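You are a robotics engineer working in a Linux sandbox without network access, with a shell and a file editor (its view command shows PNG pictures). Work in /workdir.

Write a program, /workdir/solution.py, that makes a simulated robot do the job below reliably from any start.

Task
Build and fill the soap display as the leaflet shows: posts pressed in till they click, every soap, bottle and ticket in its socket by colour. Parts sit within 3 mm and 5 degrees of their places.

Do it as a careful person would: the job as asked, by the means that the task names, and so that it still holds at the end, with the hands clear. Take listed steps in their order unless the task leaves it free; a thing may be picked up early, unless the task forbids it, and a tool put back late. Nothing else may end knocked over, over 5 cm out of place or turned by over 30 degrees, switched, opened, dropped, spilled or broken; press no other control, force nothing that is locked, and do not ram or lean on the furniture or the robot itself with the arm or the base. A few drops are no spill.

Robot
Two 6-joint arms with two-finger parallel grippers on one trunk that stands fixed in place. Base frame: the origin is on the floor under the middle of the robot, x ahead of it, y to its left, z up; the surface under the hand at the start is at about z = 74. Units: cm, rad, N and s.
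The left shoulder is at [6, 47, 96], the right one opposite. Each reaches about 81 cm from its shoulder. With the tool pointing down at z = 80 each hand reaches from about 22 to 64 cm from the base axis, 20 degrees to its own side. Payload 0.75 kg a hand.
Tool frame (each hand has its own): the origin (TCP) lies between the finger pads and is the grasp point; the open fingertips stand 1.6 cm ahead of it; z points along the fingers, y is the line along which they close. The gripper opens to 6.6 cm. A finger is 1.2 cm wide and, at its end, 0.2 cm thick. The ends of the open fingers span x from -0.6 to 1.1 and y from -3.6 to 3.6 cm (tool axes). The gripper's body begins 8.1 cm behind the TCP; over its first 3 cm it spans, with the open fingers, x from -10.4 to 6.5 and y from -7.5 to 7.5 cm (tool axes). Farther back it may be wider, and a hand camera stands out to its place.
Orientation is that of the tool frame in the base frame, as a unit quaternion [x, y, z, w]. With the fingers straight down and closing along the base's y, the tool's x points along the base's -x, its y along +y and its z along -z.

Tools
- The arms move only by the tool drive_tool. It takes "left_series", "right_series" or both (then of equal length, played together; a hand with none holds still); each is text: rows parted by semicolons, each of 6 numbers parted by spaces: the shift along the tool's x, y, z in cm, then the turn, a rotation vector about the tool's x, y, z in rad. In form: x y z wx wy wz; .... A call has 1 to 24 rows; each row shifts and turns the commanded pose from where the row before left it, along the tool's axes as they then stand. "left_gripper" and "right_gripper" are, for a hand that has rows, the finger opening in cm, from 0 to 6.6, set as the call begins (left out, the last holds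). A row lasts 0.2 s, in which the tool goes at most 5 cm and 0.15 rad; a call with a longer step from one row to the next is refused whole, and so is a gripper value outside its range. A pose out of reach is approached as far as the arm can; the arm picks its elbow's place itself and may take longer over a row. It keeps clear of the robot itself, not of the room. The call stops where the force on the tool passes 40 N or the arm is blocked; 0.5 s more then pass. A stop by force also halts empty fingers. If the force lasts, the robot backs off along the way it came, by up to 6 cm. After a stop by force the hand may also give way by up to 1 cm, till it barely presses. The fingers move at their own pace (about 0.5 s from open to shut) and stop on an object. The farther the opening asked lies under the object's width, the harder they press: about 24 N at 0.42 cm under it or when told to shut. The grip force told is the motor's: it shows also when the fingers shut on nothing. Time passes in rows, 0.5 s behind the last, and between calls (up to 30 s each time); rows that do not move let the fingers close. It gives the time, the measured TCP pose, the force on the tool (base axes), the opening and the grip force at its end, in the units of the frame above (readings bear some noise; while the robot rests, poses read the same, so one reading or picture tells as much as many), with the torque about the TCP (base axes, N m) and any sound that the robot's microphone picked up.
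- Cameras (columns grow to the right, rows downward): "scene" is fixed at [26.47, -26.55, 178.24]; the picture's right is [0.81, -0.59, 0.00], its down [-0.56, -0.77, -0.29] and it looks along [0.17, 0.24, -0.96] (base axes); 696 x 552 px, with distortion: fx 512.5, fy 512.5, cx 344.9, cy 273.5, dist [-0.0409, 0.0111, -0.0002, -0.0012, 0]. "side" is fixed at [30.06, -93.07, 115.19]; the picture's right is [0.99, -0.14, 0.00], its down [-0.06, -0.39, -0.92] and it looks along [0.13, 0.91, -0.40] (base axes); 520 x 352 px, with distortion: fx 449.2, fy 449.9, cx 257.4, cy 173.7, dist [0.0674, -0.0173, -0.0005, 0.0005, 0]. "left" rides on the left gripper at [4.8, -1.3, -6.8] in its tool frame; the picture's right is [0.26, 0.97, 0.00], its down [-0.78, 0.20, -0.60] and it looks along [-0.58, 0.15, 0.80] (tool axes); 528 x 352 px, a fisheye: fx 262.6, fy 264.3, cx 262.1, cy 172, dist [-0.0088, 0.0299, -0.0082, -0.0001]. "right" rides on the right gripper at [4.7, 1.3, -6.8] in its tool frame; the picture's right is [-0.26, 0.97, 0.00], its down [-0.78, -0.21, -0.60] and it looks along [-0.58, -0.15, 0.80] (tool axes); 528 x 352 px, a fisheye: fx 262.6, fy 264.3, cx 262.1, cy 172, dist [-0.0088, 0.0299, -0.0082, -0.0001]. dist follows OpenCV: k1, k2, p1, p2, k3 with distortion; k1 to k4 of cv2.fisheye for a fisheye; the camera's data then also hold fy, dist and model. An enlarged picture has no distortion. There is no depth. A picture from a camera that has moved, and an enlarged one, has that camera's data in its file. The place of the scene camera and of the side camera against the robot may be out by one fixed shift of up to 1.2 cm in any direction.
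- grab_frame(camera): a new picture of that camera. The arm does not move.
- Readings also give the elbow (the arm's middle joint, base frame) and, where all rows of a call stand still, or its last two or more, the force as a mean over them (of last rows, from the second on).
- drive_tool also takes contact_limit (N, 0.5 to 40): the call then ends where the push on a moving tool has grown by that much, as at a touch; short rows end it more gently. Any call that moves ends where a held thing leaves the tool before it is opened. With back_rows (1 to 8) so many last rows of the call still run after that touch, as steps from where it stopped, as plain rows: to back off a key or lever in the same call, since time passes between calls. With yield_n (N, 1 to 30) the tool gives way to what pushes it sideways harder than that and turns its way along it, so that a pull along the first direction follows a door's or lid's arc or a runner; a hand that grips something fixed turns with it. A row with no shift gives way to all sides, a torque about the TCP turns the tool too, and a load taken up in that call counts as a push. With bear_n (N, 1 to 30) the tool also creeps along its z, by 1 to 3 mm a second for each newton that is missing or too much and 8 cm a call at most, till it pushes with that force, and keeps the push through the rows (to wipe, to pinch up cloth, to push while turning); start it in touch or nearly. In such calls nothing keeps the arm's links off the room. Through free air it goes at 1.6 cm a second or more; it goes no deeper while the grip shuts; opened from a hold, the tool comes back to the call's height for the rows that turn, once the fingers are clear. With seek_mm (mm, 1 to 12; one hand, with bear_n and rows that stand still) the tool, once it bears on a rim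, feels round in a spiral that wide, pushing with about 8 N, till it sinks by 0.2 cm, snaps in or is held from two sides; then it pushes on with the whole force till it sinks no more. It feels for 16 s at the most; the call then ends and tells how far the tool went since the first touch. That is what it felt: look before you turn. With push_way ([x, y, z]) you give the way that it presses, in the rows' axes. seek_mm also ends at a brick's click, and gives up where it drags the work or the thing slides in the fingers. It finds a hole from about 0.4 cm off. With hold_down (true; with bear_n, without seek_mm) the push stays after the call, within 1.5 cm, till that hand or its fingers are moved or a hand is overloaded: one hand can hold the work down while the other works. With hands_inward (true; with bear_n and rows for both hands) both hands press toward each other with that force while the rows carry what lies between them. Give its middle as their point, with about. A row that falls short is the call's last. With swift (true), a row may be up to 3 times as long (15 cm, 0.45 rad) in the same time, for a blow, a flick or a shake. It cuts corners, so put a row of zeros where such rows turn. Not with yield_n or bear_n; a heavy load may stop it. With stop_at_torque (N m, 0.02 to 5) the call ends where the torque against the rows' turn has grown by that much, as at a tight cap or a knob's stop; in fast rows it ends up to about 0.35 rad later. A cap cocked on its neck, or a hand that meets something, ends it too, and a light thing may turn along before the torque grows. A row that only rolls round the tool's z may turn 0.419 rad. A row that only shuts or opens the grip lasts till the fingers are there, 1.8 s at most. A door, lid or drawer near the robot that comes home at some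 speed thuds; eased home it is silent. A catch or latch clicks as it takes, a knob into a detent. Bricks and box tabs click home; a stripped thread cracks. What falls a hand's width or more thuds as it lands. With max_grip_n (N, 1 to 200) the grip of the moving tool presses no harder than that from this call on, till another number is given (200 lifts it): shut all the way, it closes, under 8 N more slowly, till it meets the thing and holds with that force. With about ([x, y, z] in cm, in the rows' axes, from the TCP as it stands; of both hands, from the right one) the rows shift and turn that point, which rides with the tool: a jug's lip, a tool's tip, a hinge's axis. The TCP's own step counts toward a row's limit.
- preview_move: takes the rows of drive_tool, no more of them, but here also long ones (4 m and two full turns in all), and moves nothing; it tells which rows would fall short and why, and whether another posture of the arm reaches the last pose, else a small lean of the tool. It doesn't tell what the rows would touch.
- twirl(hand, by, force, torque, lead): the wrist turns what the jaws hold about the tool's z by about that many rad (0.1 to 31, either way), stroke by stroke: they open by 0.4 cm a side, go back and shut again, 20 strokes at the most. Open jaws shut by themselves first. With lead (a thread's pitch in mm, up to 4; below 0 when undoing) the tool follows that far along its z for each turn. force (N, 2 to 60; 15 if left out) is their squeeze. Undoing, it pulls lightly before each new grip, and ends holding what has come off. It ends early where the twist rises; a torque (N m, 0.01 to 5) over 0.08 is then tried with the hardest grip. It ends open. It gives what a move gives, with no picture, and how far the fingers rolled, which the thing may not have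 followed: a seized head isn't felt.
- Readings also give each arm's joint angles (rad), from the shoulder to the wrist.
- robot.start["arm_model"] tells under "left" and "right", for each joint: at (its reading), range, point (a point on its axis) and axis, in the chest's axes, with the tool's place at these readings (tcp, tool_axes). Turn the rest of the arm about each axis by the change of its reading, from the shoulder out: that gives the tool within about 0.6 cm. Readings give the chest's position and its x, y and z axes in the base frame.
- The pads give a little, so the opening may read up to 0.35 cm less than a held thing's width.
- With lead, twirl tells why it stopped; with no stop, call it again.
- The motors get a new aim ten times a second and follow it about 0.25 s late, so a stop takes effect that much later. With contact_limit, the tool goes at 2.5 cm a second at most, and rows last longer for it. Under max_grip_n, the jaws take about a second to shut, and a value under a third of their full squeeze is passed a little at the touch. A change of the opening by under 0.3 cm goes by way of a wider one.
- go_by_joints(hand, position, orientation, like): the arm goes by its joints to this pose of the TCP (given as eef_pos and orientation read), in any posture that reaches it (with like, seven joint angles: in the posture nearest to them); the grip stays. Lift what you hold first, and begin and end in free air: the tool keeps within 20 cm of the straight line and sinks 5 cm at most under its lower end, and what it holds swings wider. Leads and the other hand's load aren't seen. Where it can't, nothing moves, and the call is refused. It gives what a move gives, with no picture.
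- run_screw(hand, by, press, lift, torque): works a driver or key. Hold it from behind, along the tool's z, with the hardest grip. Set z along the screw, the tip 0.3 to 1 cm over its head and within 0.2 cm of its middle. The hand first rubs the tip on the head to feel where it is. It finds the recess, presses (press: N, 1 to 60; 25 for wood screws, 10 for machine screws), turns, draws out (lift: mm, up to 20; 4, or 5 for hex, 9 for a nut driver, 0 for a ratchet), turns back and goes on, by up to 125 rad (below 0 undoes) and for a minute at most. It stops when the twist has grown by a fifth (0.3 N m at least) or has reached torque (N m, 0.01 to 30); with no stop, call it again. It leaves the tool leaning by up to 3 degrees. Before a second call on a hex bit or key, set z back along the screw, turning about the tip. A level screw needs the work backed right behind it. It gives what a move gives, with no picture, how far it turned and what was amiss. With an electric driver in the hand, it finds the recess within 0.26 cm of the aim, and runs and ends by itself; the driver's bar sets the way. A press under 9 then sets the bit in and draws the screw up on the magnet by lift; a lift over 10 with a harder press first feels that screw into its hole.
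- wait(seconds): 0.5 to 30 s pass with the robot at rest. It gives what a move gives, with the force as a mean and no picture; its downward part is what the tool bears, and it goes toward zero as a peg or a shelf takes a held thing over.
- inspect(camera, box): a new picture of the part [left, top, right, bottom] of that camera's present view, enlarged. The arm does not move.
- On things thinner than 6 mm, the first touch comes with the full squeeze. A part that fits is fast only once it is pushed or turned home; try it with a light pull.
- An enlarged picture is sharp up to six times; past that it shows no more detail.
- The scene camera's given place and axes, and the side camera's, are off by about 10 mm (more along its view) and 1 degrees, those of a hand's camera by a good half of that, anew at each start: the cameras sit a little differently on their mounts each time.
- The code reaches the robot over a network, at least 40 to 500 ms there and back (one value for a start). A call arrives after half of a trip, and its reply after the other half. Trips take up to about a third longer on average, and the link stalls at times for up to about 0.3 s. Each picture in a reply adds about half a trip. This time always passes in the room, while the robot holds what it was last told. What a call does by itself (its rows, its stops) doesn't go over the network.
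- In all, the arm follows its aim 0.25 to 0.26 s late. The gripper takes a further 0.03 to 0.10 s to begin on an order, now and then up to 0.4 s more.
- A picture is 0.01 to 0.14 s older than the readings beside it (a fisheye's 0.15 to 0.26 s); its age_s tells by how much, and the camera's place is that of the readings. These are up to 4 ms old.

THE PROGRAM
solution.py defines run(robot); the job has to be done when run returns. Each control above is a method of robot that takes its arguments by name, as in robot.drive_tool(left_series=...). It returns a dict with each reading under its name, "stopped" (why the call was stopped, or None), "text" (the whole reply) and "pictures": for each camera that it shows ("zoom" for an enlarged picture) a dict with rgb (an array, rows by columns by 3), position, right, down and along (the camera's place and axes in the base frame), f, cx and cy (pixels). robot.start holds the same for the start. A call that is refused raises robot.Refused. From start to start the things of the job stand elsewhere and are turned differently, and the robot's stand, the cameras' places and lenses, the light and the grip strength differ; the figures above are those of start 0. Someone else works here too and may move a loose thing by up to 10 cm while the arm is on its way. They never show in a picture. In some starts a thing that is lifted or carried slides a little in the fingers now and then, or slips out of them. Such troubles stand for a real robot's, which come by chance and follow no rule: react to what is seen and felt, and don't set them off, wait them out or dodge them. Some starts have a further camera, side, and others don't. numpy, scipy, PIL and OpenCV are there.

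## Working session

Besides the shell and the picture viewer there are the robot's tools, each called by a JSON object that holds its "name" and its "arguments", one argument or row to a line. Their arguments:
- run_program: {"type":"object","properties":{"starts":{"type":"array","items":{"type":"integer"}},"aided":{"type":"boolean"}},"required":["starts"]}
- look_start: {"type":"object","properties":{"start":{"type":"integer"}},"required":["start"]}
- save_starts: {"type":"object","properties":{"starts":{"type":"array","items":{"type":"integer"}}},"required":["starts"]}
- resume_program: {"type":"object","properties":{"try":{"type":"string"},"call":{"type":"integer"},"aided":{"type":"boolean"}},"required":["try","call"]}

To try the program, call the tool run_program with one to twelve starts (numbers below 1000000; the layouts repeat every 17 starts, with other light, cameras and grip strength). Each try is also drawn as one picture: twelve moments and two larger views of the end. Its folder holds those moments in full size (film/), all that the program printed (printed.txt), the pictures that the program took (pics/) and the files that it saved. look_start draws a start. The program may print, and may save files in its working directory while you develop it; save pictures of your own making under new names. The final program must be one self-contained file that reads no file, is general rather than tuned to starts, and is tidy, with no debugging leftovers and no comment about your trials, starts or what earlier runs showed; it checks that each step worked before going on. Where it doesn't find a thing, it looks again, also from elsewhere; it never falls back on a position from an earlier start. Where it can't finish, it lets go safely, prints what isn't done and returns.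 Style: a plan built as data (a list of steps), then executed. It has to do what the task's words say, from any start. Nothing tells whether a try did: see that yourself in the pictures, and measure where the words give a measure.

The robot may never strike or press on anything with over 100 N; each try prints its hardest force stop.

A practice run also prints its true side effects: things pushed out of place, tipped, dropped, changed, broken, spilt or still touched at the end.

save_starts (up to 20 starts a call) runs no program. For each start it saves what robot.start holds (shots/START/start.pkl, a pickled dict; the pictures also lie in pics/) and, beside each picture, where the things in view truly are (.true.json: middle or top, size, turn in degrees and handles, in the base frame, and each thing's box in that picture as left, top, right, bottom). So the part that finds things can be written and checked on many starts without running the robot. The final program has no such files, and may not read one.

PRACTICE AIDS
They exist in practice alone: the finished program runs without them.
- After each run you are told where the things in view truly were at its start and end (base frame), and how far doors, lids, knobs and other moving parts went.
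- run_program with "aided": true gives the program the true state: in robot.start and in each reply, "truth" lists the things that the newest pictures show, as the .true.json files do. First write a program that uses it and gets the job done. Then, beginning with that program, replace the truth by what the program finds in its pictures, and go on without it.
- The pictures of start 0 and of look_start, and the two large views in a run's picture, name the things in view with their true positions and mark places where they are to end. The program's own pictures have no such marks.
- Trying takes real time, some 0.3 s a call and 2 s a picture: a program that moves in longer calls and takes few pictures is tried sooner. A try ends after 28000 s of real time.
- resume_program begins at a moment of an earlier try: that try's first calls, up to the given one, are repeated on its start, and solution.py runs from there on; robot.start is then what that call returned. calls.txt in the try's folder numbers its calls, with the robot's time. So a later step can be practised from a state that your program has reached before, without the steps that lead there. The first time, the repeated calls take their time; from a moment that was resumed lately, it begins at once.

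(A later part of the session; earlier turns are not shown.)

{"name": "run_program", "arguments": {
  "starts": [194,200,190,204,205,206,208,209,210,212,214,215]
}}

```text
start 194: the program ran to its end; ended at 2597 s after 1980 calls; force stops 0; side effects: soap base is still touched; picture: runs/020_start194/film.png
truly, at the start (base frame, cm): display base middle [46.6, 9.0, 75.1], turned -95.0 degrees; shelf support middle [32.9, -31.5, 74.6], turned 112.0 degrees; shelf support middle [42.6, -30.2, 74.6], turned 98.0 degrees; bottle shelf middle [28.0, 3.9, 74.9], turned -91.0 degrees; header board middle [58.0, -23.0, 77.9], turned -90.0 degrees; pink soap box middle [52.8, 42.1, 77.3], turned -20.0 degrees; pink price ticket middle [36.7, 27.5, 76.1], turned -90.0 degrees; yellow soap box middle [28.9, 47.8, 77.3], turned -19.0 degrees; yellow price ticket middle [48.1, 27.5, 76.1], turned -90.0 degrees; green soap box middle [33.0, 35.3, 77.3], turned 153.0 degrees; green price ticket middle [40.5, 27.5, 76.1], turned -90.0 degrees; blue soap box middle [65.7, 19.6, 77.3], turned -139.0 degrees; blue price ticket middle [32.9, 27.5, 76.1], turned -90.0 degrees; purple soap box middle [30.0, 21.9, 77.3], turned -60.0 degrees; purple price ticket middle [44.3, 27.5, 76.1], turned -90.0 degrees; orange hand wash bottle middle [44.2, 47.5, 78.6], turned 0.0 degrees
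truly, at the end (base frame, cm): display base middle [48.9, -9.6, 75.1], turned -116.0 degrees; shelf support middle [46.0, -21.9, 78.9], turned 65.0 degrees; shelf support middle [56.5, 0.4, 78.9], turned 65.0 degrees; bottle shelf middle [51.3, -10.7, 82.6], turned -115.0 degrees; header board middle [55.3, -11.5, 99.0], turned -115.0 degrees; pink soap box middle [50.2, -2.0, 77.5], turned -131.0 degrees; pink price ticket middle [36.7, 27.5, 76.1], turned -90.0 degrees; yellow soap box middle [28.9, 47.7, 77.3], turned -24.0 degrees; yellow price ticket middle [48.1, 27.5, 76.1], turned -90.0 degrees; green soap box middle [46.3, -8.5, 78.3], turned -115.0 degrees; green price ticket middle [40.5, 27.5, 76.1], turned -90.0 degrees; blue soap box middle [43.9, -13.5, 78.3], turned -116.0 degrees; blue price ticket middle [32.9, 27.5, 76.1], turned -90.0 degrees; purple soap box middle [41.5, -18.5, 78.3], turned 64.0 degrees; purple price ticket middle [44.3, 27.5, 76.1], turned -90.0 degrees; orange hand wash bottle middle [54.6, -3.4, 86.9], turned 81.0 degrees

start 200: the program ran to its end; ended at 1935 s after 1117 calls; force stops 0; side effects: none; picture: runs/020_start200/film.png
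truly, at the start (base frame, cm): display base middle [54.8, 0.5, 75.1], turned 85.0 degrees; shelf support middle [38.5, -36.9, 74.6], turned 112.0 degrees; shelf support middle [51.9, -34.2, 74.6], turned 113.0 degrees; bottle shelf middle [36.7, 0.8, 74.9], turned 95.0 degrees; header board middle [63.0, -28.0, 77.9], turned -90.0 degrees; pink soap box middle [66.0, 21.0, 77.3], turned -34.0 degrees; pink price ticket middle [41.7, 22.5, 76.1], turned -90.0 degrees; yellow soap box middle [37.5, 32.9, 77.3], turned 5.0 degrees; yellow price ticket middle [53.1, 22.5, 76.1], turned -90.0 degrees; green soap box middle [62.9, 27.1, 77.3], turned -142.0 degrees; green price ticket middle [45.5, 22.5, 76.1], turned -90.0 degrees; blue soap box middle [45.5, 30.5, 77.3], turned -51.0 degrees; blue price ticket middle [37.9, 22.5, 76.1], turned -90.0 degrees; purple soap box middle [54.8, 27.3, 77.3], turned -1.0 degrees; purple price ticket middle [49.3, 22.5, 76.1], turned -90.0 degrees; orange hand wash bottle middle [61.8, 40.0, 78.6], turned 69.0 degrees
truly, at the end (base frame, cm): display base middle [45.1, 4.7, 75.1], turned 175.0 degrees; shelf support middle [32.6, 3.2, 78.9], turned -5.0 degrees; shelf support middle [57.0, 1.0, 78.9], turned 175.0 degrees; bottle shelf middle [44.8, 2.0, 82.6], turned 175.0 degrees; header board middle [44.4, -1.9, 99.0], turned 175.0 degrees; pink soap box middle [56.4, 6.7, 78.3], turned -5.0 degrees; pink price ticket middle [56.8, 10.3, 76.7], turned 175.0 degrees; yellow soap box middle [50.9, 7.0, 78.3], turned -5.0 degrees; yellow price ticket middle [51.2, 10.9, 76.7], turned 175.0 degrees; green soap box middle [45.3, 7.5, 78.3], turned 175.0 degrees; green price ticket middle [45.7, 11.3, 76.7], turned 175.0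 degrees; blue soap box middle [39.7, 8.0, 78.3], turned 175.0 degrees; blue price ticket middle [40.1, 11.8, 76.7], turned -5.0 degrees; purple soap box middle [34.2, 8.5, 78.3], turned -5.0 degrees; purple price ticket middle [34.5, 12.3, 76.7], turned 175.0 degrees; orange hand wash bottle middle [52.9, 1.2, 86.9], turned 44.0 degrees

start 190: the program ran to its end; ended at 1772 s after 1087 calls; force stops 0; side effects: none; picture: runs/020_start190/film.png
truly, at the start (base frame, cm): display base middle [53.5, -4.0, 75.1], turned -90.0 degrees; shelf support middle [35.6, -38.8, 74.6], turned 74.0 degrees; shelf support middle [50.3, -39.7, 74.6], turned 72.0 degrees; bottle shelf middle [34.3, -2.3, 74.9], turned -91.0 degrees; header board middle [58.0, -33.0, 77.9], turned -90.0 degrees; pink soap box middle [65.2, 35.3, 77.3], turned -60.0 degrees; pink price ticket middle [36.7, 17.5, 76.1], turned -90.0 degrees; yellow soap box middle [29.3, 36.1, 77.3], turned -7.0 degrees; yellow price ticket middle [48.1, 17.5, 76.1], turned -90.0 degrees; green soap box middle [58.1, 18.6, 77.3], turned -121.0 degrees; green price ticket middle [40.5, 17.5, 76.1], turned -90.0 degrees; blue soap box middle [41.2, 9.2, 77.3], turned 83.0 degrees; blue price ticket middle [32.9, 17.5, 76.1], turned -90.0 degrees; purple soap box middle [62.6, 29.4, 77.3], turned -22.0 degrees; purple price ticket middle [44.3, 17.5, 76.1], turned -90.0 degrees; orange hand wash bottle middle [42.5, 35.4, 78.6], turned 135.0 degrees
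truly, at the end (base frame, cm): display base middle [48.2, -3.6, 75.1], turned -115.0 degrees; shelf support middle [45.3, -15.9, 78.9], turned 65.0 degrees; shelf support middle [55.8, 6.4, 78.9], turned 65.0 degrees; bottle shelf middle [50.6, -4.8, 82.6], turned -115.0 degrees; header board middle [54.1, -6.5, 99.0], turned -115.0 degrees; pink soap box middle [50.4, 7.8, 78.3], turned -115.0 degrees; pink price ticket middle [46.9, 9.3, 76.7], turned 64.0 degrees; yellow soap box middle [48.0, 2.7, 78.3], turned -115.0 degrees; yellow price ticket middle [44.6, 4.3, 76.7], turned -115.0 degrees; green soap box middle [45.6, -2.4, 78.3], turned -115.0 degrees; green price ticket middle [42.2, -0.8, 76.7], turned 65.0 degrees; blue soap box middle [43.2, -7.4, 78.3], turned 65.0 degrees; blue price ticket middle [39.8, -5.8, 76.7], turned 64.0 degrees; purple soap box middle [40.7, -12.5, 78.3], turned -116.0 degrees; purple price ticket middle [37.4, -10.9, 76.7], turned -115.0 degrees; orange hand wash bottle middle [54.1, 2.6, 86.9], turned -141.0 degrees

start 204: the program ran to its end; ended at 1628 s after 1179 calls; force stops 0; side effects: none; picture: runs/020_start204/film.png
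truly, at the start (base frame, cm): display base middle [50.8, -6.7, 75.1], turned -87.0 degrees; shelf support middle [35.2, -40.3, 74.6], turned 117.0 degrees; shelf support middle [45.7, -45.1, 74.6], turned 84.0 degrees; bottle shelf middle [33.6, -6.9, 74.9], turned 97.0 degrees; header board middle [58.0, -38.0, 77.9], turned -90.0 degrees; pink soap box middle [43.2, 24.6, 77.3], turned -72.0 degrees; pink price ticket middle [36.7, 12.5, 76.1], turned -90.0 degrees; yellow soap box middle [33.3, 23.4, 77.3], turned 20.0 degrees; yellow price ticket middle [48.1, 12.5, 76.1], turned -90.0 degrees; green soap box middle [56.2, 20.0, 77.3], turned 130.0 degrees; green price ticket middle [40.5, 12.5, 76.1], turned -90.0 degrees; blue soap box middle [63.4, 5.3, 77.3], turned -116.0 degrees; blue price ticket middle [32.9, 12.5, 76.1], turned -90.0 degrees; purple soap box middle [49.8, 25.5, 77.3], turned 37.0 degrees; purple price ticket middle [44.3, 12.5, 76.1], turned -90.0 degrees; orange hand wash bottle middle [62.4, 27.2, 78.6], turned 4.0 degrees
truly, at the end (base frame, cm): display base middle [40.7, -8.6, 75.1], turned -121.0 degrees; shelf support middle [49.3, 0.5, 78.9], turned 59.0 degrees; shelf support middle [36.7, -20.6, 78.9], turned 59.0 degrees; bottle shelf middle [43.0, -10.0, 82.6], turned 59.0 degrees; header board middle [46.4, -12.1, 99.0], turned -121.0 degrees; pink soap box middle [44.0, 2.4, 78.3], turned -121.0 degrees; pink price ticket middle [40.7, 4.4, 76.7], turned -121.0 degrees; yellow soap box middle [41.1, -2.4, 78.3], turned 58.0 degrees; yellow price ticket middle [37.9, -0.3, 76.7], turned -121.0 degrees; green soap box middle [38.3, -7.2, 78.3], turned 59.0 degrees; green price ticket middle [35.0, -5.2, 76.7],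 turned -121.0 degrees; blue soap box middle [35.4, -11.9, 78.3], turned -121.0 degrees; blue price ticket middle [32.1, -10.0, 76.7], turned -121.0 degrees; purple soap box middle [32.5, -16.8, 78.3], turned 59.0 degrees; purple price ticket middle [29.2, -14.8, 76.7], turned -121.0 degrees; orange hand wash bottle middle [38.8, -17.0, 86.9], turned 25.0 degrees

start 205: the program ran to its end; ended at 1723 s after 1209 calls; force stops 0; side effects: none; picture: runs/020_start205/film.png
truly, at the start (base frame, cm): display base middle [52.9, -9.6, 75.1], turned -96.0 degrees; shelf support middle [35.0, -42.9, 74.6], turned 92.0 degrees; shelf support middle [55.4, -46.2, 74.6], turned 75.0 degrees; bottle shelf middle [36.0, -10.3, 74.9], turned -87.0 degrees; header board middle [63.0, -38.0, 77.9], turned -90.0 degrees; pink soap box middle [59.7, 16.3, 77.3], turned 165.0 degrees; pink price ticket middle [41.7, 12.5, 76.1], turned -90.0 degrees; yellow soap box middle [31.8, 10.5, 77.3], turned -71.0 degrees; yellow price ticket middle [53.1, 12.5, 76.1], turned -90.0 degrees; green soap box middle [66.7, 24.6, 77.3], turned -49.0 degrees; green price ticket middle [45.5, 12.5, 76.1], turned -90.0 degrees; blue soap box middle [56.3, 23.0, 77.3], turned 98.0 degrees; blue price ticket middle [37.9, 12.5, 76.1], turned -90.0 degrees; purple soap box middle [66.3, 9.1, 77.3], turned -57.0 degrees; purple price ticket middle [49.3, 12.5, 76.1], turned -90.0 degrees; orange hand wash bottle middle [51.8, 34.0, 78.6], turned 101.0 degrees
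truly, at the end (base frame, cm): display base middle [42.0, -3.3, 75.1], turned -169.0 degrees; shelf support middle [30.5, -8.2, 78.9], turned 11.0 degrees; shelf support middle [54.6, -3.5, 78.9], turned 11.0 degrees; bottle shelf middle [42.6, -5.9, 82.6], turned -169.0 degrees; header board middle [43.3, -9.7, 99.0], turned -169.0 degrees; pink soap box middle [52.5, 1.6, 78.3], turned 11.0 degrees; pink price ticket middle [51.8, 5.4, 76.7], turned -169.0 degrees; yellow soap box middle [47.0, 0.5, 78.3], turned -169.0 degrees; yellow price ticket middle [46.3, 4.3, 76.7], turned -169.0 degrees; green soap box middle [41.5, -0.5, 78.3], turned -169.0 degrees; green price ticket middle [40.8, 3.3, 76.7], turned -169.0 degrees; blue soap box middle [36.1, -1.5, 78.3], turned 11.0 degrees; blue price ticket middle [35.3, 2.2, 76.7], turned -169.0 degrees; purple soap box middle [30.5, -2.6, 78.3], turned 11.0 degrees; purple price ticket middle [29.8, 1.2, 76.7], turned -169.0 degrees; orange hand wash bottle middle [50.5, -4.4, 86.9], turned 111.0 degrees

start 206: the program ran to its end; ended at 1705 s after 1099 calls; force stops 0; side effects: none; picture: runs/020_start206/film.png
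truly, at the start (base frame, cm): display base middle [52.5, 3.3, 75.1], turned -95.0 degrees; shelf support middle [35.0, -33.0, 74.6], turned 78.0 degrees; shelf support middle [52.3, -31.2, 74.6], turned 99.0 degrees; bottle shelf middle [29.7, 2.6, 74.9], turned -88.0 degrees; header board middle [58.0, -28.0, 77.9], turned -90.0 degrees; pink soap box middle [59.3, 36.5, 77.3], turned -168.0 degrees; pink price ticket middle [36.7, 22.5, 76.1], turned -90.0 degrees; yellow soap box middle [39.9, 29.8, 77.3], turned -124.0 degrees; yellow price ticket middle [48.1, 22.5, 76.1], turned -90.0 degrees; green soap box middle [55.6, 26.8, 77.3], turned 162.0 degrees; green price ticket middle [40.5, 22.5, 76.1], turned -90.0 degrees; blue soap box middle [34.1, 32.8, 77.3], turned 68.0 degrees; blue price ticket middle [32.9, 22.5, 76.1], turned -90.0 degrees; purple soap box middle [41.4, 36.2, 77.3], turned 92.0 degrees; purple price ticket middle [44.3, 22.5, 76.1], turned -90.0 degrees; orange hand wash bottle middle [51.4, 34.2, 78.6], turned 170.0 degrees
truly, at the end (base frame, cm): display base middle [36.6, 3.3, 75.1], turned -95.0 degrees; shelf support middle [40.2, 15.3, 78.9], turned -95.0 degrees; shelf support middle [38.3, -9.1, 78.9], turned 85.0 degrees; bottle shelf middle [39.3, 3.1, 82.6], turned -95.0 degrees; header board middle [43.2, 2.7, 99.0], turned -94.0 degrees; pink soap box middle [34.7, 14.8, 78.3], turned -94.0 degrees; pink price ticket middle [30.9, 15.0, 76.7], turned -94.0 degrees; yellow soap box middle [34.2, 9.1, 78.3], turned 85.0 degrees; yellow price ticket middle [30.4, 9.4, 76.7], turned 86.0 degrees; green soap box middle [33.8, 3.6, 78.3], turned -95.0 degrees; green price ticket middle [30.0, 3.8, 76.7], turned 85.0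 degrees; blue soap box middle [33.3, -2.1, 78.3], turned -95.0 degrees; blue price ticket middle [29.5, -1.8, 76.7], turned -95.0 degrees; purple soap box middle [32.9, -7.6, 78.3], turned 86.0 degrees; purple price ticket middle [29.1, -7.4, 76.7], turned 85.0 degrees; orange hand wash bottle middle [38.7, -5.1, 86.9], turned -106.0 degrees

start 208: the program ran to its end; ended at 1506 s after 1096 calls; force stops 0; side effects: none; picture: runs/020_start208/film.png
truly, at the start (base frame, cm): display base middle [48.4, -0.9, 75.1], turned -90.0 degrees; shelf support middle [32.6, -40.9, 74.6], turned 91.0 degrees; shelf support middle [43.7, -39.8, 74.6], turned 70.0 degrees; bottle shelf middle [34.4, -5.0, 74.9], turned -88.0 degrees; header board middle [58.0, -33.0, 77.9], turned -90.0 degrees; pink soap box middle [28.1, 13.7, 77.3], turned 106.0 degrees; pink price ticket middle [36.7, 17.5, 76.1], turned -90.0 degrees; yellow soap box middle [47.4, 28.5, 77.3], turned 17.0 degrees; yellow price ticket middle [48.1, 17.5, 76.1], turned -90.0 degrees; green soap box middle [64.9, 28.7, 77.3], turned 70.0 degrees; green price ticket middle [40.5, 17.5, 76.1], turned -90.0 degrees; blue soap box middle [65.1, 17.3, 77.3], turned -178.0 degrees; blue price ticket middle [32.9, 17.5, 76.1], turned -90.0 degrees; purple soap box middle [27.0, -0.6, 77.3], turned 17.0 degrees; purple price ticket middle [44.3, 17.5, 76.1], turned -90.0 degrees; orange hand wash bottle middle [55.6, 26.7, 78.6], turned -138.0 degrees
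truly, at the end (base frame, cm): display base middle [46.1, -4.4, 75.1], turned -118.0 degrees; shelf support middle [42.6, -16.5, 78.9], turned 62.0 degrees; shelf support middle [54.1, 5.2, 78.9], turned 62.0 degrees; bottle shelf middle [48.3, -5.6, 82.6], turned -118.0 degrees; header board middle [51.9, -7.6, 99.0], turned -118.0 degrees; pink soap box middle [48.9, 6.8, 78.3], turned -118.0 degrees; pink price ticket middle [45.5, 8.6, 76.7], turned 62.0 degrees; yellow soap box middle [46.2, 1.9, 78.3], turned 62.0 degrees; yellow price ticket middle [42.8, 3.6, 76.7], turned -118.0 degrees; green soap box middle [43.6, -3.0, 78.3], turned 62.0 degrees; green price ticket middle [40.2, -1.3, 76.7], turned 62.0 degrees; blue soap box middle [40.9, -8.1, 78.3], turned -118.0 degrees; blue price ticket middle [37.6, -6.3, 76.7], turned 62.0 degrees; purple soap box middle [38.3, -12.9, 78.3], turned -118.0 degrees; purple price ticket middle [35.0, -11.2, 76.7], turned -118.0 degrees; orange hand wash bottle middle [44.5, -12.9, 86.9], turned -76.0 degrees

start 209: the program ran to its end; ended at 1770 s after 1095 calls; force stops 0; side effects: none; picture: runs/020_start209/film.png
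truly, at the start (base frame, cm): display base middle [49.5, -3.5, 75.1], turned -90.0 degrees; shelf support middle [31.7, -38.6, 74.6], turned 111.0 degrees; shelf support middle [46.1, -37.9, 74.6], turned 73.0 degrees; bottle shelf middle [30.9, -1.0, 74.9], turned -94.0 degrees; header board middle [58.0, -33.0, 77.9], turned -90.0 degrees; pink soap box middle [51.2, 26.1, 77.3], turned 115.0 degrees; pink price ticket middle [36.7, 17.5, 76.1], turned -90.0 degrees; yellow soap box middle [30.3, 28.7, 77.3], turned -8.0 degrees; yellow price ticket middle [48.1, 17.5, 76.1], turned -90.0 degrees; green soap box middle [65.3, 3.1, 77.3], turned -133.0 degrees; green price ticket middle [40.5, 17.5, 76.1], turned -90.0 degrees; blue soap box middle [67.0, 9.6, 77.3], turned -128.0 degrees; blue price ticket middle [32.9, 17.5, 76.1], turned -90.0 degrees; purple soap box middle [45.3, 27.9, 77.3], turned -69.0 degrees; purple price ticket middle [44.3, 17.5, 76.1], turned -90.0 degrees; orange hand wash bottle middle [55.9, 37.7, 78.6], turned -90.0 degrees
truly, at the end (base frame, cm): display base middle [40.9, -7.6, 75.1], turned -126.0 degrees; shelf support middle [35.9, -19.1, 78.9], turned 54.0 degrees; shelf support middle [50.2, 0.9, 78.9], turned 54.0 degrees; bottle shelf middle [43.0, -9.1, 82.6], turned -126.0 degrees; header board middle [46.3, -11.4, 99.0], turned -126.0 degrees; pink soap box middle [45.1, 3.1, 78.3], turned 54.0 degrees; pink price ticket middle [42.0, 5.3, 76.7], turned 55.0 degrees; yellow soap box middle [41.8, -1.5, 78.3], turned 55.0 degrees; yellow price ticket middle [38.7, 0.8, 76.7], turned -125.0 degrees; green soap box middle [38.5, -6.0, 78.3], turned -125.0 degrees; green price ticket middle [35.4, -3.8, 76.7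], turned -126.0 degrees; blue soap box middle [35.3, -10.6, 78.3], turned -125.0 degrees; blue price ticket middle [32.2, -8.3, 76.7], turned 55.0 degrees; purple soap box middle [32.0, -15.2, 78.3], turned -126.0 degrees; purple price ticket middle [28.9, -12.9, 76.7], turned -126.0 degrees; orange hand wash bottle middle [47.8, -2.5, 86.9], turned -37.0 degrees

start 210: the program ran to its end; ended at 1286 s after 968 calls; force stops 0; side effects: none; picture: runs/020_start210/film.png
truly, at the start (base frame, cm): display base middle [52.7, -2.3, 75.1], turned -99.0 degrees; shelf support middle [32.7, -37.9, 74.6], turned 101.0 degrees; shelf support middle [49.5, -36.9, 74.6], turned 112.0 degrees; bottle shelf middle [31.9, -5.7, 74.9], turned -91.0 degrees; header board middle [58.0, -33.0, 77.9], turned -90.0 degrees; pink soap box middle [50.7, 28.9, 77.3], turned 102.0 degrees; pink price ticket middle [36.7, 17.5, 76.1], turned -90.0 degrees; yellow soap box middle [54.9, 17.5, 77.3], turned -134.0 degrees; yellow price ticket middle [48.1, 17.5, 76.1], turned -90.0 degrees; green soap box middle [58.8, 27.7, 77.3], turned -92.0 degrees; green price ticket middle [40.5, 17.5, 76.1], turned -90.0 degrees; blue soap box middle [29.1, 33.6, 77.3], turned 140.0 degrees; blue price ticket middle [32.9, 17.5, 76.1], turned -90.0 degrees; purple soap box middle [44.9, 32.8, 77.3], turned -136.0 degrees; purple price ticket middle [44.3, 17.5, 76.1], turned -90.0 degrees; orange hand wash bottle middle [42.5, 25.6, 78.6], turned -173.0 degrees
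truly, at the end (base frame, cm): display base middle [43.4, -4.2, 75.1], turned -112.0 degrees; shelf support middle [50.4, 6.3, 78.9], turned 68.0 degrees; shelf support middle [41.3, -16.6, 78.9], turned 68.0 degrees; bottle shelf middle [45.8, -5.2, 82.6], turned -112.0 degrees; header board middle [49.5, -6.6, 99.0], turned -112.0 degrees; pink soap box middle [44.9, 7.2, 78.3], turned 68.0 degrees; pink price ticket middle [41.4, 8.7, 76.7], turned 68.0 degrees; yellow soap box middle [42.8, 2.1, 78.3], turned -111.0 degrees; yellow price ticket middle [39.3, 3.5, 76.7], turned -112.0 degrees; green soap box middle [40.8, -3.2, 78.3], turned -112.0 degrees; green price ticket middle [37.2, -1.7, 76.7], turned -112.0 degrees; blue soap box middle [38.7, -8.4, 78.3], turned -112.0 degrees; blue price ticket middle [35.1, -6.9, 76.7], turned -112.0 degrees; purple soap box middle [36.6, -13.6, 78.3], turned -112.0 degrees; purple price ticket middle [33.1, -12.1, 76.7], turned -112.0 degrees; orange hand wash bottle middle [42.8, -12.7, 86.9], turned 175.0 degrees

start 212: the program ran to its end; ended at 1347 s after 1028 calls; force stops 0; side effects: none; picture: runs/020_start212/film.png
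truly, at the start (base frame, cm): display base middle [49.3, -1.6, 75.1], turned -84.0 degrees; shelf support middle [33.3, -41.9, 74.6], turned 110.0 degrees; shelf support middle [46.9, -40.0, 74.6], turned 109.0 degrees; bottle shelf middle [32.5, -1.3, 74.9], turned -93.0 degrees; header board middle [58.0, -33.0, 77.9], turned -90.0 degrees; pink soap box middle [56.2, 27.9, 77.3], turned 171.0 degrees; pink price ticket middle [36.7, 17.5, 76.1], turned -90.0 degrees; yellow soap box middle [37.9, 28.8, 77.3], turned -40.0 degrees; yellow price ticket middle [48.1, 17.5, 76.1], turned -90.0 degrees; green soap box middle [57.2, 18.7, 77.3], turned -26.0 degrees; green price ticket middle [40.5, 17.5, 76.1], turned -90.0 degrees; blue soap box middle [28.9, 26.0, 77.3], turned -58.0 degrees; blue price ticket middle [32.9, 17.5, 76.1], turned -90.0 degrees; purple soap box middle [50.0, 29.6, 77.3], turned -110.0 degrees; purple price ticket middle [44.3, 17.5, 76.1], turned -90.0 degrees; orange hand wash bottle middle [45.0, 37.6, 78.6], turned -110.0 degrees
truly, at the end (base frame, cm): display base middle [39.6, -5.6, 75.1], turned -112.0 degrees; shelf support middle [37.4, -18.0, 78.9], turned 68.0 degrees; shelf support middle [46.7, 4.7, 78.9], turned 68.0 degrees; bottle shelf middle [42.1, -6.7, 82.6], turned -112.0 degrees; header board middle [45.7, -8.1, 99.0], turned -112.0 degrees; pink soap box middle [41.2, 5.8, 78.3], turned -112.0 degrees; pink price ticket middle [37.7, 7.2, 76.7], turned 67.0 degrees; yellow soap box middle [39.1, 0.6, 78.3], turned 68.0 degrees; yellow price ticket middle [35.6, 2.1, 76.7], turned -112.0 degrees; green soap box middle [36.9, -4.5, 78.3], turned -112.0 degrees; green price ticket middle [33.4, -3.1, 76.7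], turned -113.0 degrees; blue soap box middle [34.8, -9.7, 78.3], turned 68.0 degrees; blue price ticket middle [31.3, -8.2, 76.7], turned 67.0 degrees; purple soap box middle [32.7, -14.9, 78.3], turned -113.0 degrees; purple price ticket middle [29.2, -13.5, 76.7], turned -112.0 degrees; orange hand wash bottle middle [45.2, 0.8, 86.9], turned -102.0 degrees

start 214: the program ran to its end; ended at 2695 s after 2103 calls; force stops 1, the hardest at 50 N; side effects: soap side on the floor; picture: runs/020_start214/film.png
truly, at the start (base frame, cm): display base middle [52.3, -3.2, 75.1], turned -99.0 degrees; shelf support middle [30.9, -41.3, 74.6], turned 108.0 degrees; shelf support middle [50.8, -39.2, 74.6], turned 75.0 degrees; bottle shelf middle [32.2, -0.2, 74.9], turned -84.0 degrees; header board middle [58.0, -33.0, 77.9], turned -90.0 degrees; pink soap box middle [48.9, 29.4, 77.3], turned 169.0 degrees; pink price ticket middle [36.7, 17.5, 76.1], turned -90.0 degrees; yellow soap box middle [29.0, 31.5, 77.3], turned -8.0 degrees; yellow price ticket middle [48.1, 17.5, 76.1], turned -90.0 degrees; green soap box middle [60.3, 37.8, 77.3], turned -94.0 degrees; green price ticket middle [40.5, 17.5, 76.1], turned -90.0 degrees; blue soap box middle [52.6, 16.7, 77.3], turned 139.0 degrees; blue price ticket middle [32.9, 17.5, 76.1], turned -90.0 degrees; purple soap box middle [59.5, 17.5, 77.3], turned 39.0 degrees; purple price ticket middle [44.3, 17.5, 76.1], turned -90.0 degrees; orange hand wash bottle middle [53.4, 38.8, 78.6], turned -162.0 degrees
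truly, at the end (base frame, cm): display base middle [38.2, -18.9, 75.1], turned -175.0 degrees; shelf support middle [50.9, -21.4, 79.5], turned 5.0 degrees; shelf support middle [11.9, -46.1, 0.6], turned 168.0 degrees; bottle shelf middle [38.9, -20.9, 81.1], turned -165.0 degrees; header board middle [29.1, -39.2, 74.3], turned 96.0 degrees; pink soap box middle [49.1, -14.7, 78.4], turned -175.0 degrees; pink price ticket middle [48.8, -11.4, 76.7], turned 5.0 degrees; yellow soap box middle [43.6, -15.6, 78.3], turned -175.0 degrees; yellow price ticket middle [43.3, -11.8, 76.7], turned -175.0 degrees; green soap box middle [38.0, -16.1, 78.3], turned -175.0 degrees; green price ticket middle [37.7, -12.2, 76.7], turned -175.0 degrees; blue soap box middle [32.6, -19.6, 77.5], turned 3.0 degrees; blue price ticket middle [32.1, -12.7, 76.7], turned 5.0 degrees; purple soap box middle [26.8, -17.0, 78.3], turned 5.0 degrees; purple price ticket middle [26.6, -13.2, 76.7], turned -175.0 degrees; orange hand wash bottle middle [56.9, -2.5, 75.6], turned 172.0 degrees

start 215: the program ran to its end; ended at 1661 s after 1138 calls; force stops 0; side effects: none; picture: runs/020_start215/film.png
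truly, at the start (base frame, cm): display base middle [58.8, -3.6, 75.1], turned -90.0 degrees; shelf support middle [38.8, -40.1, 74.6], turned 91.0 degrees; shelf support middle [55.8, -39.9, 74.6], turned 56.0 degrees; bottle shelf middle [43.4, -2.9, 74.9], turned -80.0 degrees; header board middle [63.0, -33.0, 77.9], turned -90.0 degrees; pink soap box middle [33.8, 3.2, 77.3], turned -87.0 degrees; pink price ticket middle [41.7, 17.5, 76.1], turned -90.0 degrees; yellow soap box middle [54.9, 24.4, 77.3], turned 130.0 degrees; yellow price ticket middle [53.1, 17.5, 76.1], turned -90.0 degrees; green soap box middle [69.4, 17.1, 77.3], turned -91.0 degrees; green price ticket middle [45.5, 17.5, 76.1], turned -90.0 degrees; blue soap box middle [40.3, 28.6, 77.3], turned -126.0 degrees; blue price ticket middle [37.9, 17.5, 76.1], turned -90.0 degrees; purple soap box middle [47.9, 31.2, 77.3], turned -167.0 degrees; purple price ticket middle [49.3, 17.5, 76.1], turned -90.0 degrees; orange hand wash bottle middle [55.9, 31.2, 78.6], turned -116.0 degrees
truly, at the end (base frame, cm): display base middle [46.8, -4.6, 75.1], turned -119.0 degrees; shelf support middle [55.0, 5.0, 78.9], turned 61.0 degrees; shelf support middle [43.1, -16.6, 78.9], turned 61.0 degrees; bottle shelf middle [49.0, -5.8, 82.6], turned -119.0 degrees; header board middle [52.6, -7.7, 99.0], turned -119.0 degrees; pink soap box middle [49.7, 6.7, 78.3], turned -119.0 degrees; pink price ticket middle [46.4, 8.5, 76.7], turned -119.0 degrees; yellow soap box middle [47.0, 1.8, 78.3], turned 61.0 degrees; yellow price ticket middle [43.6, 3.5, 76.7], turned -119.0 degrees; green soap box middle [44.3, -3.2, 78.3], turned -119.0 degrees; green price ticket middle [40.9, -1.3, 76.7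], turned -119.0 degrees; blue soap box middle [41.6, -8.0, 78.3], turned -118.0 degrees; blue price ticket middle [38.2, -6.2, 76.7], turned -119.0 degrees; purple soap box middle [38.9, -13.0, 78.3], turned -119.0 degrees; purple price ticket middle [35.5, -11.1, 76.7], turned -119.0 degrees; orange hand wash bottle middle [45.1, -13.0, 86.9], turned -55.0 degrees
```

```bash
cd /workdir; dev/sm 020 120; dev/st 020
```

```text
## 020_start190 real 2432
  1078 DONE; undone: []
## 020_start194 real 3853
  660   !! go_by_joints stopped (left hand): the held thing left the tool; the commanded pose is now the measured one
  660 pink soap has slipped out of the fingers.
  729 pink soap is no longer where it was.
  927   !! row 8 (row 8: joint 5 at its end (1 is at the shoulder); short by 0.9 cm and 0.0 rad)
  927 left arm fell short.
  1172 yellow soap has shifted too far in the fingers.
  1350 pink soap is no longer where it was.
  1406 there is no way to bring the pink soap to its seat.
  1610 yellow soap has shifted too far in the fingers.,1810
  1912 pink soap is no longer where it was.
      if time.time()-_t0>CAP: raise TimeoutError('cap')
  TimeoutError: cap
      if time.time()-_t0>CAP: raise TimeoutError('cap')
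  TimeoutError: cap
      w.withdraw();log('DONE; undone:',[(s.paint,s.kind) for s in w.undone()])
      if time.time()-_t0>CAP: raise TimeoutError('cap')
  TimeoutError: cap
## 020_start200 real 2532
  1106 DONE; undone: []
## 020_start204 real 2386
  295 white post has slipped out of the fingers.
  296   !! go_by_joints stopped (right hand): the held thing left the tool; the commanded pose is now the measured one
  296 Backing off, as the left arm was stopped (stopped (right hand): the held thing left the tool; the commanded pose is 
  1173 DONE; undone: []
## 020_start205 real 2533
  1010   !! row 6 (row 6: the arm would meet the robot's body; short by 0.4 cm and 0.07 rad)
  1027 right arm fell short.
  1192 DONE; undone: []
## 020_start206 real 2442
  1088 DONE; undone: []
## 020_start208 real 2252
  1084 DONE; undone: []
## 020_start209 real 2441
  119 wood support is no longer where it was.
  464 teal header is no longer where it was.
  1087 DONE; undone: []
## 020_start210 real 1990
  961 DONE; undone: []
## 020_start212 real 2086
  1017 DONE; undone: []
## 020_start214 real 2119
  160   !! drive_tool stopped in row 4 (right hand): the held thing left the tool; the commanded pose is now the measured 
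  160 wood support has slipped out of the fingers.
  1300   !! go_by_joints stopped (right hand): the force on the tool passed its limit at 50 N (the readings are from after
  1300 Backing off, as the right arm was stopped (stopped (right hand): the force on the tool passed its limit at 50 N (th
  1545 The wood shelf is nowhere to be seen.
  1730 The teal header is nowhere to be seen.
      if time.time()-_t0>CAP: raise TimeoutError('cap')
  TimeoutError: cap
      w.withdraw();log('DONE; undone:',[(s.paint,s.kind) for s in w.undone()])
      if time.time()-_t0>CAP: raise TimeoutError('cap')
  TimeoutError: cap
## 020_start215 real 2396
  1132 DONE; undone: []
190 > su1 su1 sh1 > ~po1 po1 ~po1 po1 he1 bo1 bo1 bo1 bo1 so1 so1 so1 so1 ~so1 so1 ti2 ti1 ti1 ti3 ti7@929
194 > ~su1 su1 su3 sh1 ~po1 > > > ~po1 po1 po1 he1 bo1 bo1 bo1 bo1 so0 > > ~so0 so10@770 so14@961 so1 so1 so1 > ~so0 so10@1449 so9@1671 > > ~so0 >
200 > su1 ~su1 su1 sh1 ~po1 > > > > > > po1 po1 he2 bo1 bo1 bo1 bo1 ~so1 so1 so1 so1 so1 so1 ti1 ti1 ti1 ti1 ti1
204 > su2 su1 sh1 ~po1 > po0 po2 po1 he1 bo1 bo1 bo1 bo1 so2 so1 so1 so1 so1 ti9@785 ti1 ti1 ti4@984 ti5@1058
205 su1 su1 sh1 ~po1 ~po1 > > > po1 po3 he1 bo1 bo1 bo1 bo1 ~so1 so1 so1 so1 so1 ~so1 so2 ti1 ti1 ti1 ti1 ti1 ti2
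206 > ~su1 su1 ~su1 su1 sh1 > ~po1 po1 > po1 he2 bo1 bo1 bo1 bo1 so1 so1 so1 so5@739 so1 ti1 ti2 ti2 ti1 ti1
208 > > su3 su1 sh1 > > ~po1 po2 ~po1 po1 he1 bo1 bo1 bo1 bo1 so1 so1 so1 ~so1 so1 so1 ti1 ti1 ti1 ti2 ti1
209 > su0 su1 ~su1 su1 sh1 > ~po1 > > ~po1 po1 po1 he0 he1 bo1 bo1 bo1 bo1 so1 so1 ~so1 so1 so1 so1 ti1 ti1 ti1 ti2 ti1
210 > su1 su1 sh1 > ~po1 po1 po1 he1 bo1 bo1 bo1 bo1 so1 so1 so1 so1 so1 ti1 ti1 ti2 ti1 ti2
212 > su1 su1 sh1 ~po1 > po2 po1 he1 bo1 bo1 bo1 bo2 so1 so1 ~so1 so1 so2 so1 ti1 ti1 ti1 ti4@891 ti2
214 > su1 su0 su1 sh1 ~po1 > > > po1 po1 he1 bo1 bo2 bo1 bo1 so1 so1 so1 so2 so1 ti1 ti2 ti2 ti1 ti1
215 ~so1 ~sh1 > su1 ~su1 su1 sh1 > > ~po1 po1 po1 he1 bo1 bo1 bo1 bo1 ~so1 so1 so2 so1 so1 so1 ti1 ti1 ti7@931 ti1 ti1
```

```bash
cd /workdir && dev/lr 020_start214 1280 1312 200 | head -30; dev/jq 020_start214 1290 1303 right; grep -c "refused swing" runs/020_*/log.txt
```

```text
1280 find wood shelf [.11 .11 .16 .03 .2 .13] [74.1 14.2 82.6] [.01 .01 -1]
1283 look right arm 500 hidden .0 dist 23.119 [.4 .2 -.9]
1286 look left arm 500 hidden .667 dist 37.922 [0 -.8 -.6]
1287 look right arm 500 hidden .533 dist 23.982 [.8 .3 -.5]
1291 find wood shelf [.22 .18 .21 .12 .2 .15] [72.8 13.5 82.6] [-.01 .01 1]
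1295 look left arm 500 hidden .0 dist 23.378 [.2 -.3 -.9]
1298 look left arm 500 hidden .0 dist 27.373 [-.4 -.6 -.7]
1300 !! go_by_joints stopped (right hand: the force on the tool passed its limit at 50 N (the readings are from after the stop; the commanded pose is now the measured one
1300 PRINT Backing off as the right arm was stopped (stopped (right hand: the force on the tool passed its limit at 50 N (the readings are from after the stop; the commanded pose is now the measured o
1312 stock: seated wood support .0
1292 go_by 1 [-0.23, 0.22, 0.82, 0.35, 1.36, 0.21] [57.4, -52.3, 125.5] [12.8, -2.3, 9.4] like [-0.24, 0.19, 0.81, 0.35, 1.36, 0.2] 
1293 go_by 1 [-0.9, 0.0, 1.5, 0.0, 1.5, 0.0] [30.1, -77.4, 108.4] [6.9, -6.6, 3.0] like [-0.9, -0.02, 1.5, -0.0, 1.5, -0.0] 
1299 go_by 1 [0.59, 0.11, 1.63, -0.57, 0.91, 0.01] [51.3, -27.2, 105.2] [0.2, -0.2, 3.0] like [0.59, 0.1, 1.62, -0.58, 0.91, 0.01] 
1300 go_by 1 [0.87, 0.23, 1.77, -0.42, 0.96, 0.64] [39.6, -17.5, 93.2] [1.8, 0.3, 2.9] like [1.04, 0.31, 1.85, -0.31, 0.96, 0.84] 
1302 drive 6 [0.93, 0.12, 1.67, -0.37, 1.16, 0.56] [37.0, -16.6, 100.3] [-0.8, -0.8, -2.4] like  
1303 go_by 1 [-0.9, 0.0, 1.5, 0.0, 1.5, 0.0] [30.0, -77.2, 108.0] [0.6, 0.9, -5.5] like [-0.9, -0.02, 1.49, 0.0, 1.5, -0.0] 
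runs/020_start190/log.txt:9
runs/020_start194/log.txt:14
runs/020_start200/log.txt:11
runs/020_start204/log.txt:6
runs/020_start205/log.txt:17
runs/020_start206/log.txt:11
runs/020_start208/log.txt:12
runs/020_start209/log.txt:8
runs/020_start210/log.txt:7
runs/020_start212/log.txt:11
runs/020_start214/log.txt:11
runs/020_start215/log.txt:6
```

View /workdir/runs/020_start214/film.png

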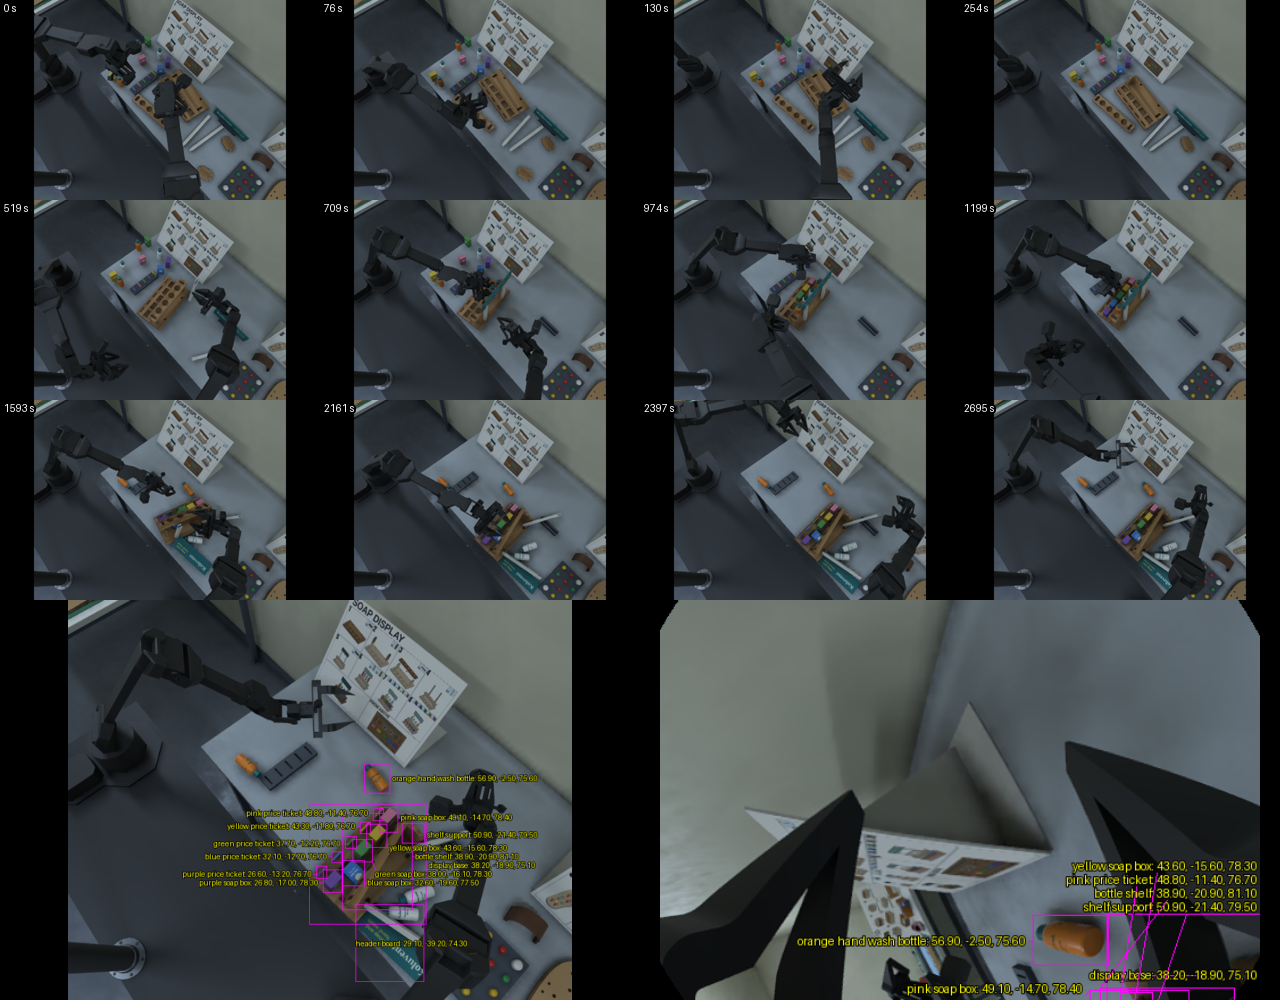

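```bash
cd /workdir && grep -n "stock\|verify\| find \|=== " runs/020_start214/log.txt | awk -F'[][ ]' '$2>940 && $2<1290' | cut -c1-170 | head -50; for s in 190 200 204 205 206 208 209 210 212 215; do echo $s $(grep "stock: seated" runs/020_start$s/log.txt | tail -16 | awk '{printf "%s%.2f ",substr($6,1,2),$7}' | sed 's/0\././g'); done
```

```text
383:[960 1237]   verify blue ticket [-0.06  0.02  0.02  0.    0.   -0.  ] 0.938
385:[960 1237] === carry purple ticket (11.2, -6.7, -1.2) left arm 0.471 pad [-0.   0.   2.6] dir [ 0.   0.2 -1. ]
398:[996 1282]   verify purple ticket [ 0.03  0.02  0.02 -0.    0.   -0.  ] 0.841
400:[1009 1294]   stock: seated wood shelf 0.0
405:[1017 1308]   verify wood shelf [-0.25 -0.02  0.4  -0.07 -0.05 -0.12] 0.138
410:[1024 1315]   verify wood shelf [ 0.14  0.13  0.16 -0.01  0.    0.  ] 0.087
411:[1024 1315]   stock: seated teal header 0.033
417:[1031 1325]   verify teal header [ 0.03 -0.12  0.2   0.01  0.01 -0.  ] 0.131
422:[1039 1334]   verify teal header [ 0.03 -0.01  0.1  -0.02  0.02 -0.01] 0.061
423:[1039 1334]   stock: seated orange bottle 0.025
427:[1047 1343]   verify orange bottle [ 0.02  0.19 -0.07 -0.    0.   -0.01] 0.026
431:[1056 1358]   verify orange bottle [-0.31 -0.04 -0.17  0.01 -0.01  0.  ] 0.039
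432:[1056 1358]   stock: seated white bottle 0.045
435:[1061 1363]   verify white bottle [ 0.12  0.03  0.07 -0.    0.    0.01] 0.081
438:[1067 1369]   verify white bottle [-0.04  0.03  0.14 -0.01 -0.01  0.  ] 0.122
439:[1067 1369]   stock: seated white bottle 0.178
441:[1070 1369]   verify white bottle [-0.42  0.56 -0.03 -0.   -0.01 -0.01] 0.141
444:[1076 1377]   verify white bottle [ 0.37 -0.06  0.17 -0.02  0.03  0.01] 0.123
445:[1076 1377]   stock: seated orange bottle 0.0
448:[1081 1380]   verify orange bottle [-0.08 -0.02 -0.04 -0.   -0.   -0.02] 0.011
451:[1087 1386]   verify orange bottle [-0.02  0.26 -0.02 -0.02  0.01  0.  ] 0.01
452:[1087 1386]   stock: seated pink soap 0.0
456:[1094 1393]   verify pink soap [-0.32 -0.11 -0.   -0.   -0.    0.01] 0.0
460:[1102 1403]   verify pink soap [-0.09 -0.14  0.06  0.    0.    0.01] 0.0
461:[1102 1403]   stock: seated yellow soap 0.0
465:[1110 1413]   verify yellow soap [ 0.07 -0.17  0.01  0.    0.   -0.  ] 0.046
468:[1116 1420]   verify yellow soap [ 0.26  0.07 -0.03 -0.    0.01  0.  ] 0.068
469:[1116 1420]   stock: seated green soap 0.0
471:[1119 1420]   verify green soap [ 0.1   0.03 -0.04  0.01 -0.   -0.01] 0.082
474:[1125 1428]   verify green soap [-0.26  0.08 -0.09  0.01 -0.   -0.02] 0.065
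475:[1125 1428]   stock: seated blue soap 0.0
477:[1128 1428]   verify blue soap [-0.13  0.01  0.04 -0.    0.01 -0.  ] 0.087
480:[1134 1436]   verify blue soap [-0.2  -0.09  0.01  0.01  0.01  0.01] 0.051
481:[1134 1436]   stock: seated purple soap 0.0
484:[1139 1440]   verify purple soap [ 0.04 -0.31 -0.07 -0.01  0.   -0.02] 0.044
486:[1142 1440]   verify purple soap [-0.15 -0.28 -0.07  0.   -0.   -0.  ] 0.027
487:[1142 1440]   stock: seated pink ticket 0.0
491:[1149 1448]   verify pink ticket [-0.17 -0.07  0.08  0.    0.    0.  ] 0.007
494:[1155 1454]   verify pink ticket [ 0.21  0.11 -0.02 -0.   -0.    0.01] 0.0
495:[1155 1454]   stock: seated yellow ticket 0.0
498:[1161 1460]   verify yellow ticket [ 0.02  0.1  -0.08 -0.   -0.   -0.  ] 0.0
500:[1164 1460]   verify yellow ticket [ 0.02 -0.02 -0.12  0.   -0.    0.  ] 0.0
501:[1164 1460]   stock: seated green ticket 0.0
504:[1169 1465]   verify green ticket [ 0.09  0.06 -0.01 -0.01  0.    0.  ] 0.024
506:[1172 1465]   verify green ticket [ 0.06  0.15 -0.04  0.   -0.   -0.01] 0.024
507:[1172 1465]   stock: seated blue ticket 0.0
510:[1177 1470]   verify blue ticket [-0.11 -0.08 -0.01 -0.    0.    0.01] 0.018
512:[1180 1470]   verify blue ticket [ 0.02 -0.04 -0.11 -0.    0.   -0.  ] 0.018
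513:[1180 1470]   stock: seated purple ticket 0.0
516:[1185 1475]   verify purple ticket [ 0.02 -0.17  0.05  0.01  0.    0.01] 0.017
190 sh.89 he.99 bo.94 bo.92 bo.94 bo.94 so.98 so.98 so.96 so.90 so.94 ti.71 ti.73 ti.81 ti.78 ti.69
200 sh.75 he.99 bo.87 bo.82 bo.83 bo.81 so.97 so.98 so.98 so.82 so.96 ti.97 ti.97 ti.84 ti.95 ti.93
204 sh.86 he.98 bo.92 bo.92 bo.92 bo.94 so.91 so.92 so.98 so.94 so.96 ti.88 ti.96 ti.76 ti.88 ti.94
205 sh.75 he.94 bo.94 bo.97 bo.97 bo.97 so.91 so.95 so.98 so.95 so.95 ti.96 ti.93 ti.98 ti.86 ti.79
206 sh.87 he.95 bo.96 bo.94 bo.94 bo.94 so.98 so.92 so.94 so.98 so.96 ti.92 ti.92 ti.78 ti.83 ti.82
208 sh.79 he.90 bo.91 bo.95 bo.84 bo.95 so.96 so.89 so.95 so.72 so.88 ti.90 ti.94 ti.94 ti.70 ti.67
209 sh.84 he.99 bo.92 bo.94 bo.92 bo.90 so.98 so.98 so.98 so.98 so.86 ti.76 ti.89 ti.80 ti.91 ti.82
210 sh.50 he.96 bo.97 bo.97 bo.97 bo.90 so.95 so.98 so.98 so.78 so.84 ti.91 ti.98 ti.98 ti.63 ti.64
212 sh.86 he.97 bo.92 bo.94 bo.94 bo.94 so.92 so.94 so.96 so.92 so.94 ti.89 ti.92 ti.83 ti.92 ti.90
215 sh.83 he.96 bo.90 bo.94 bo.94 bo.94 so.94 so.94 so.94 so.94 so.90 ti.88 ti.90 ti.90 ti.92 ti.89
```

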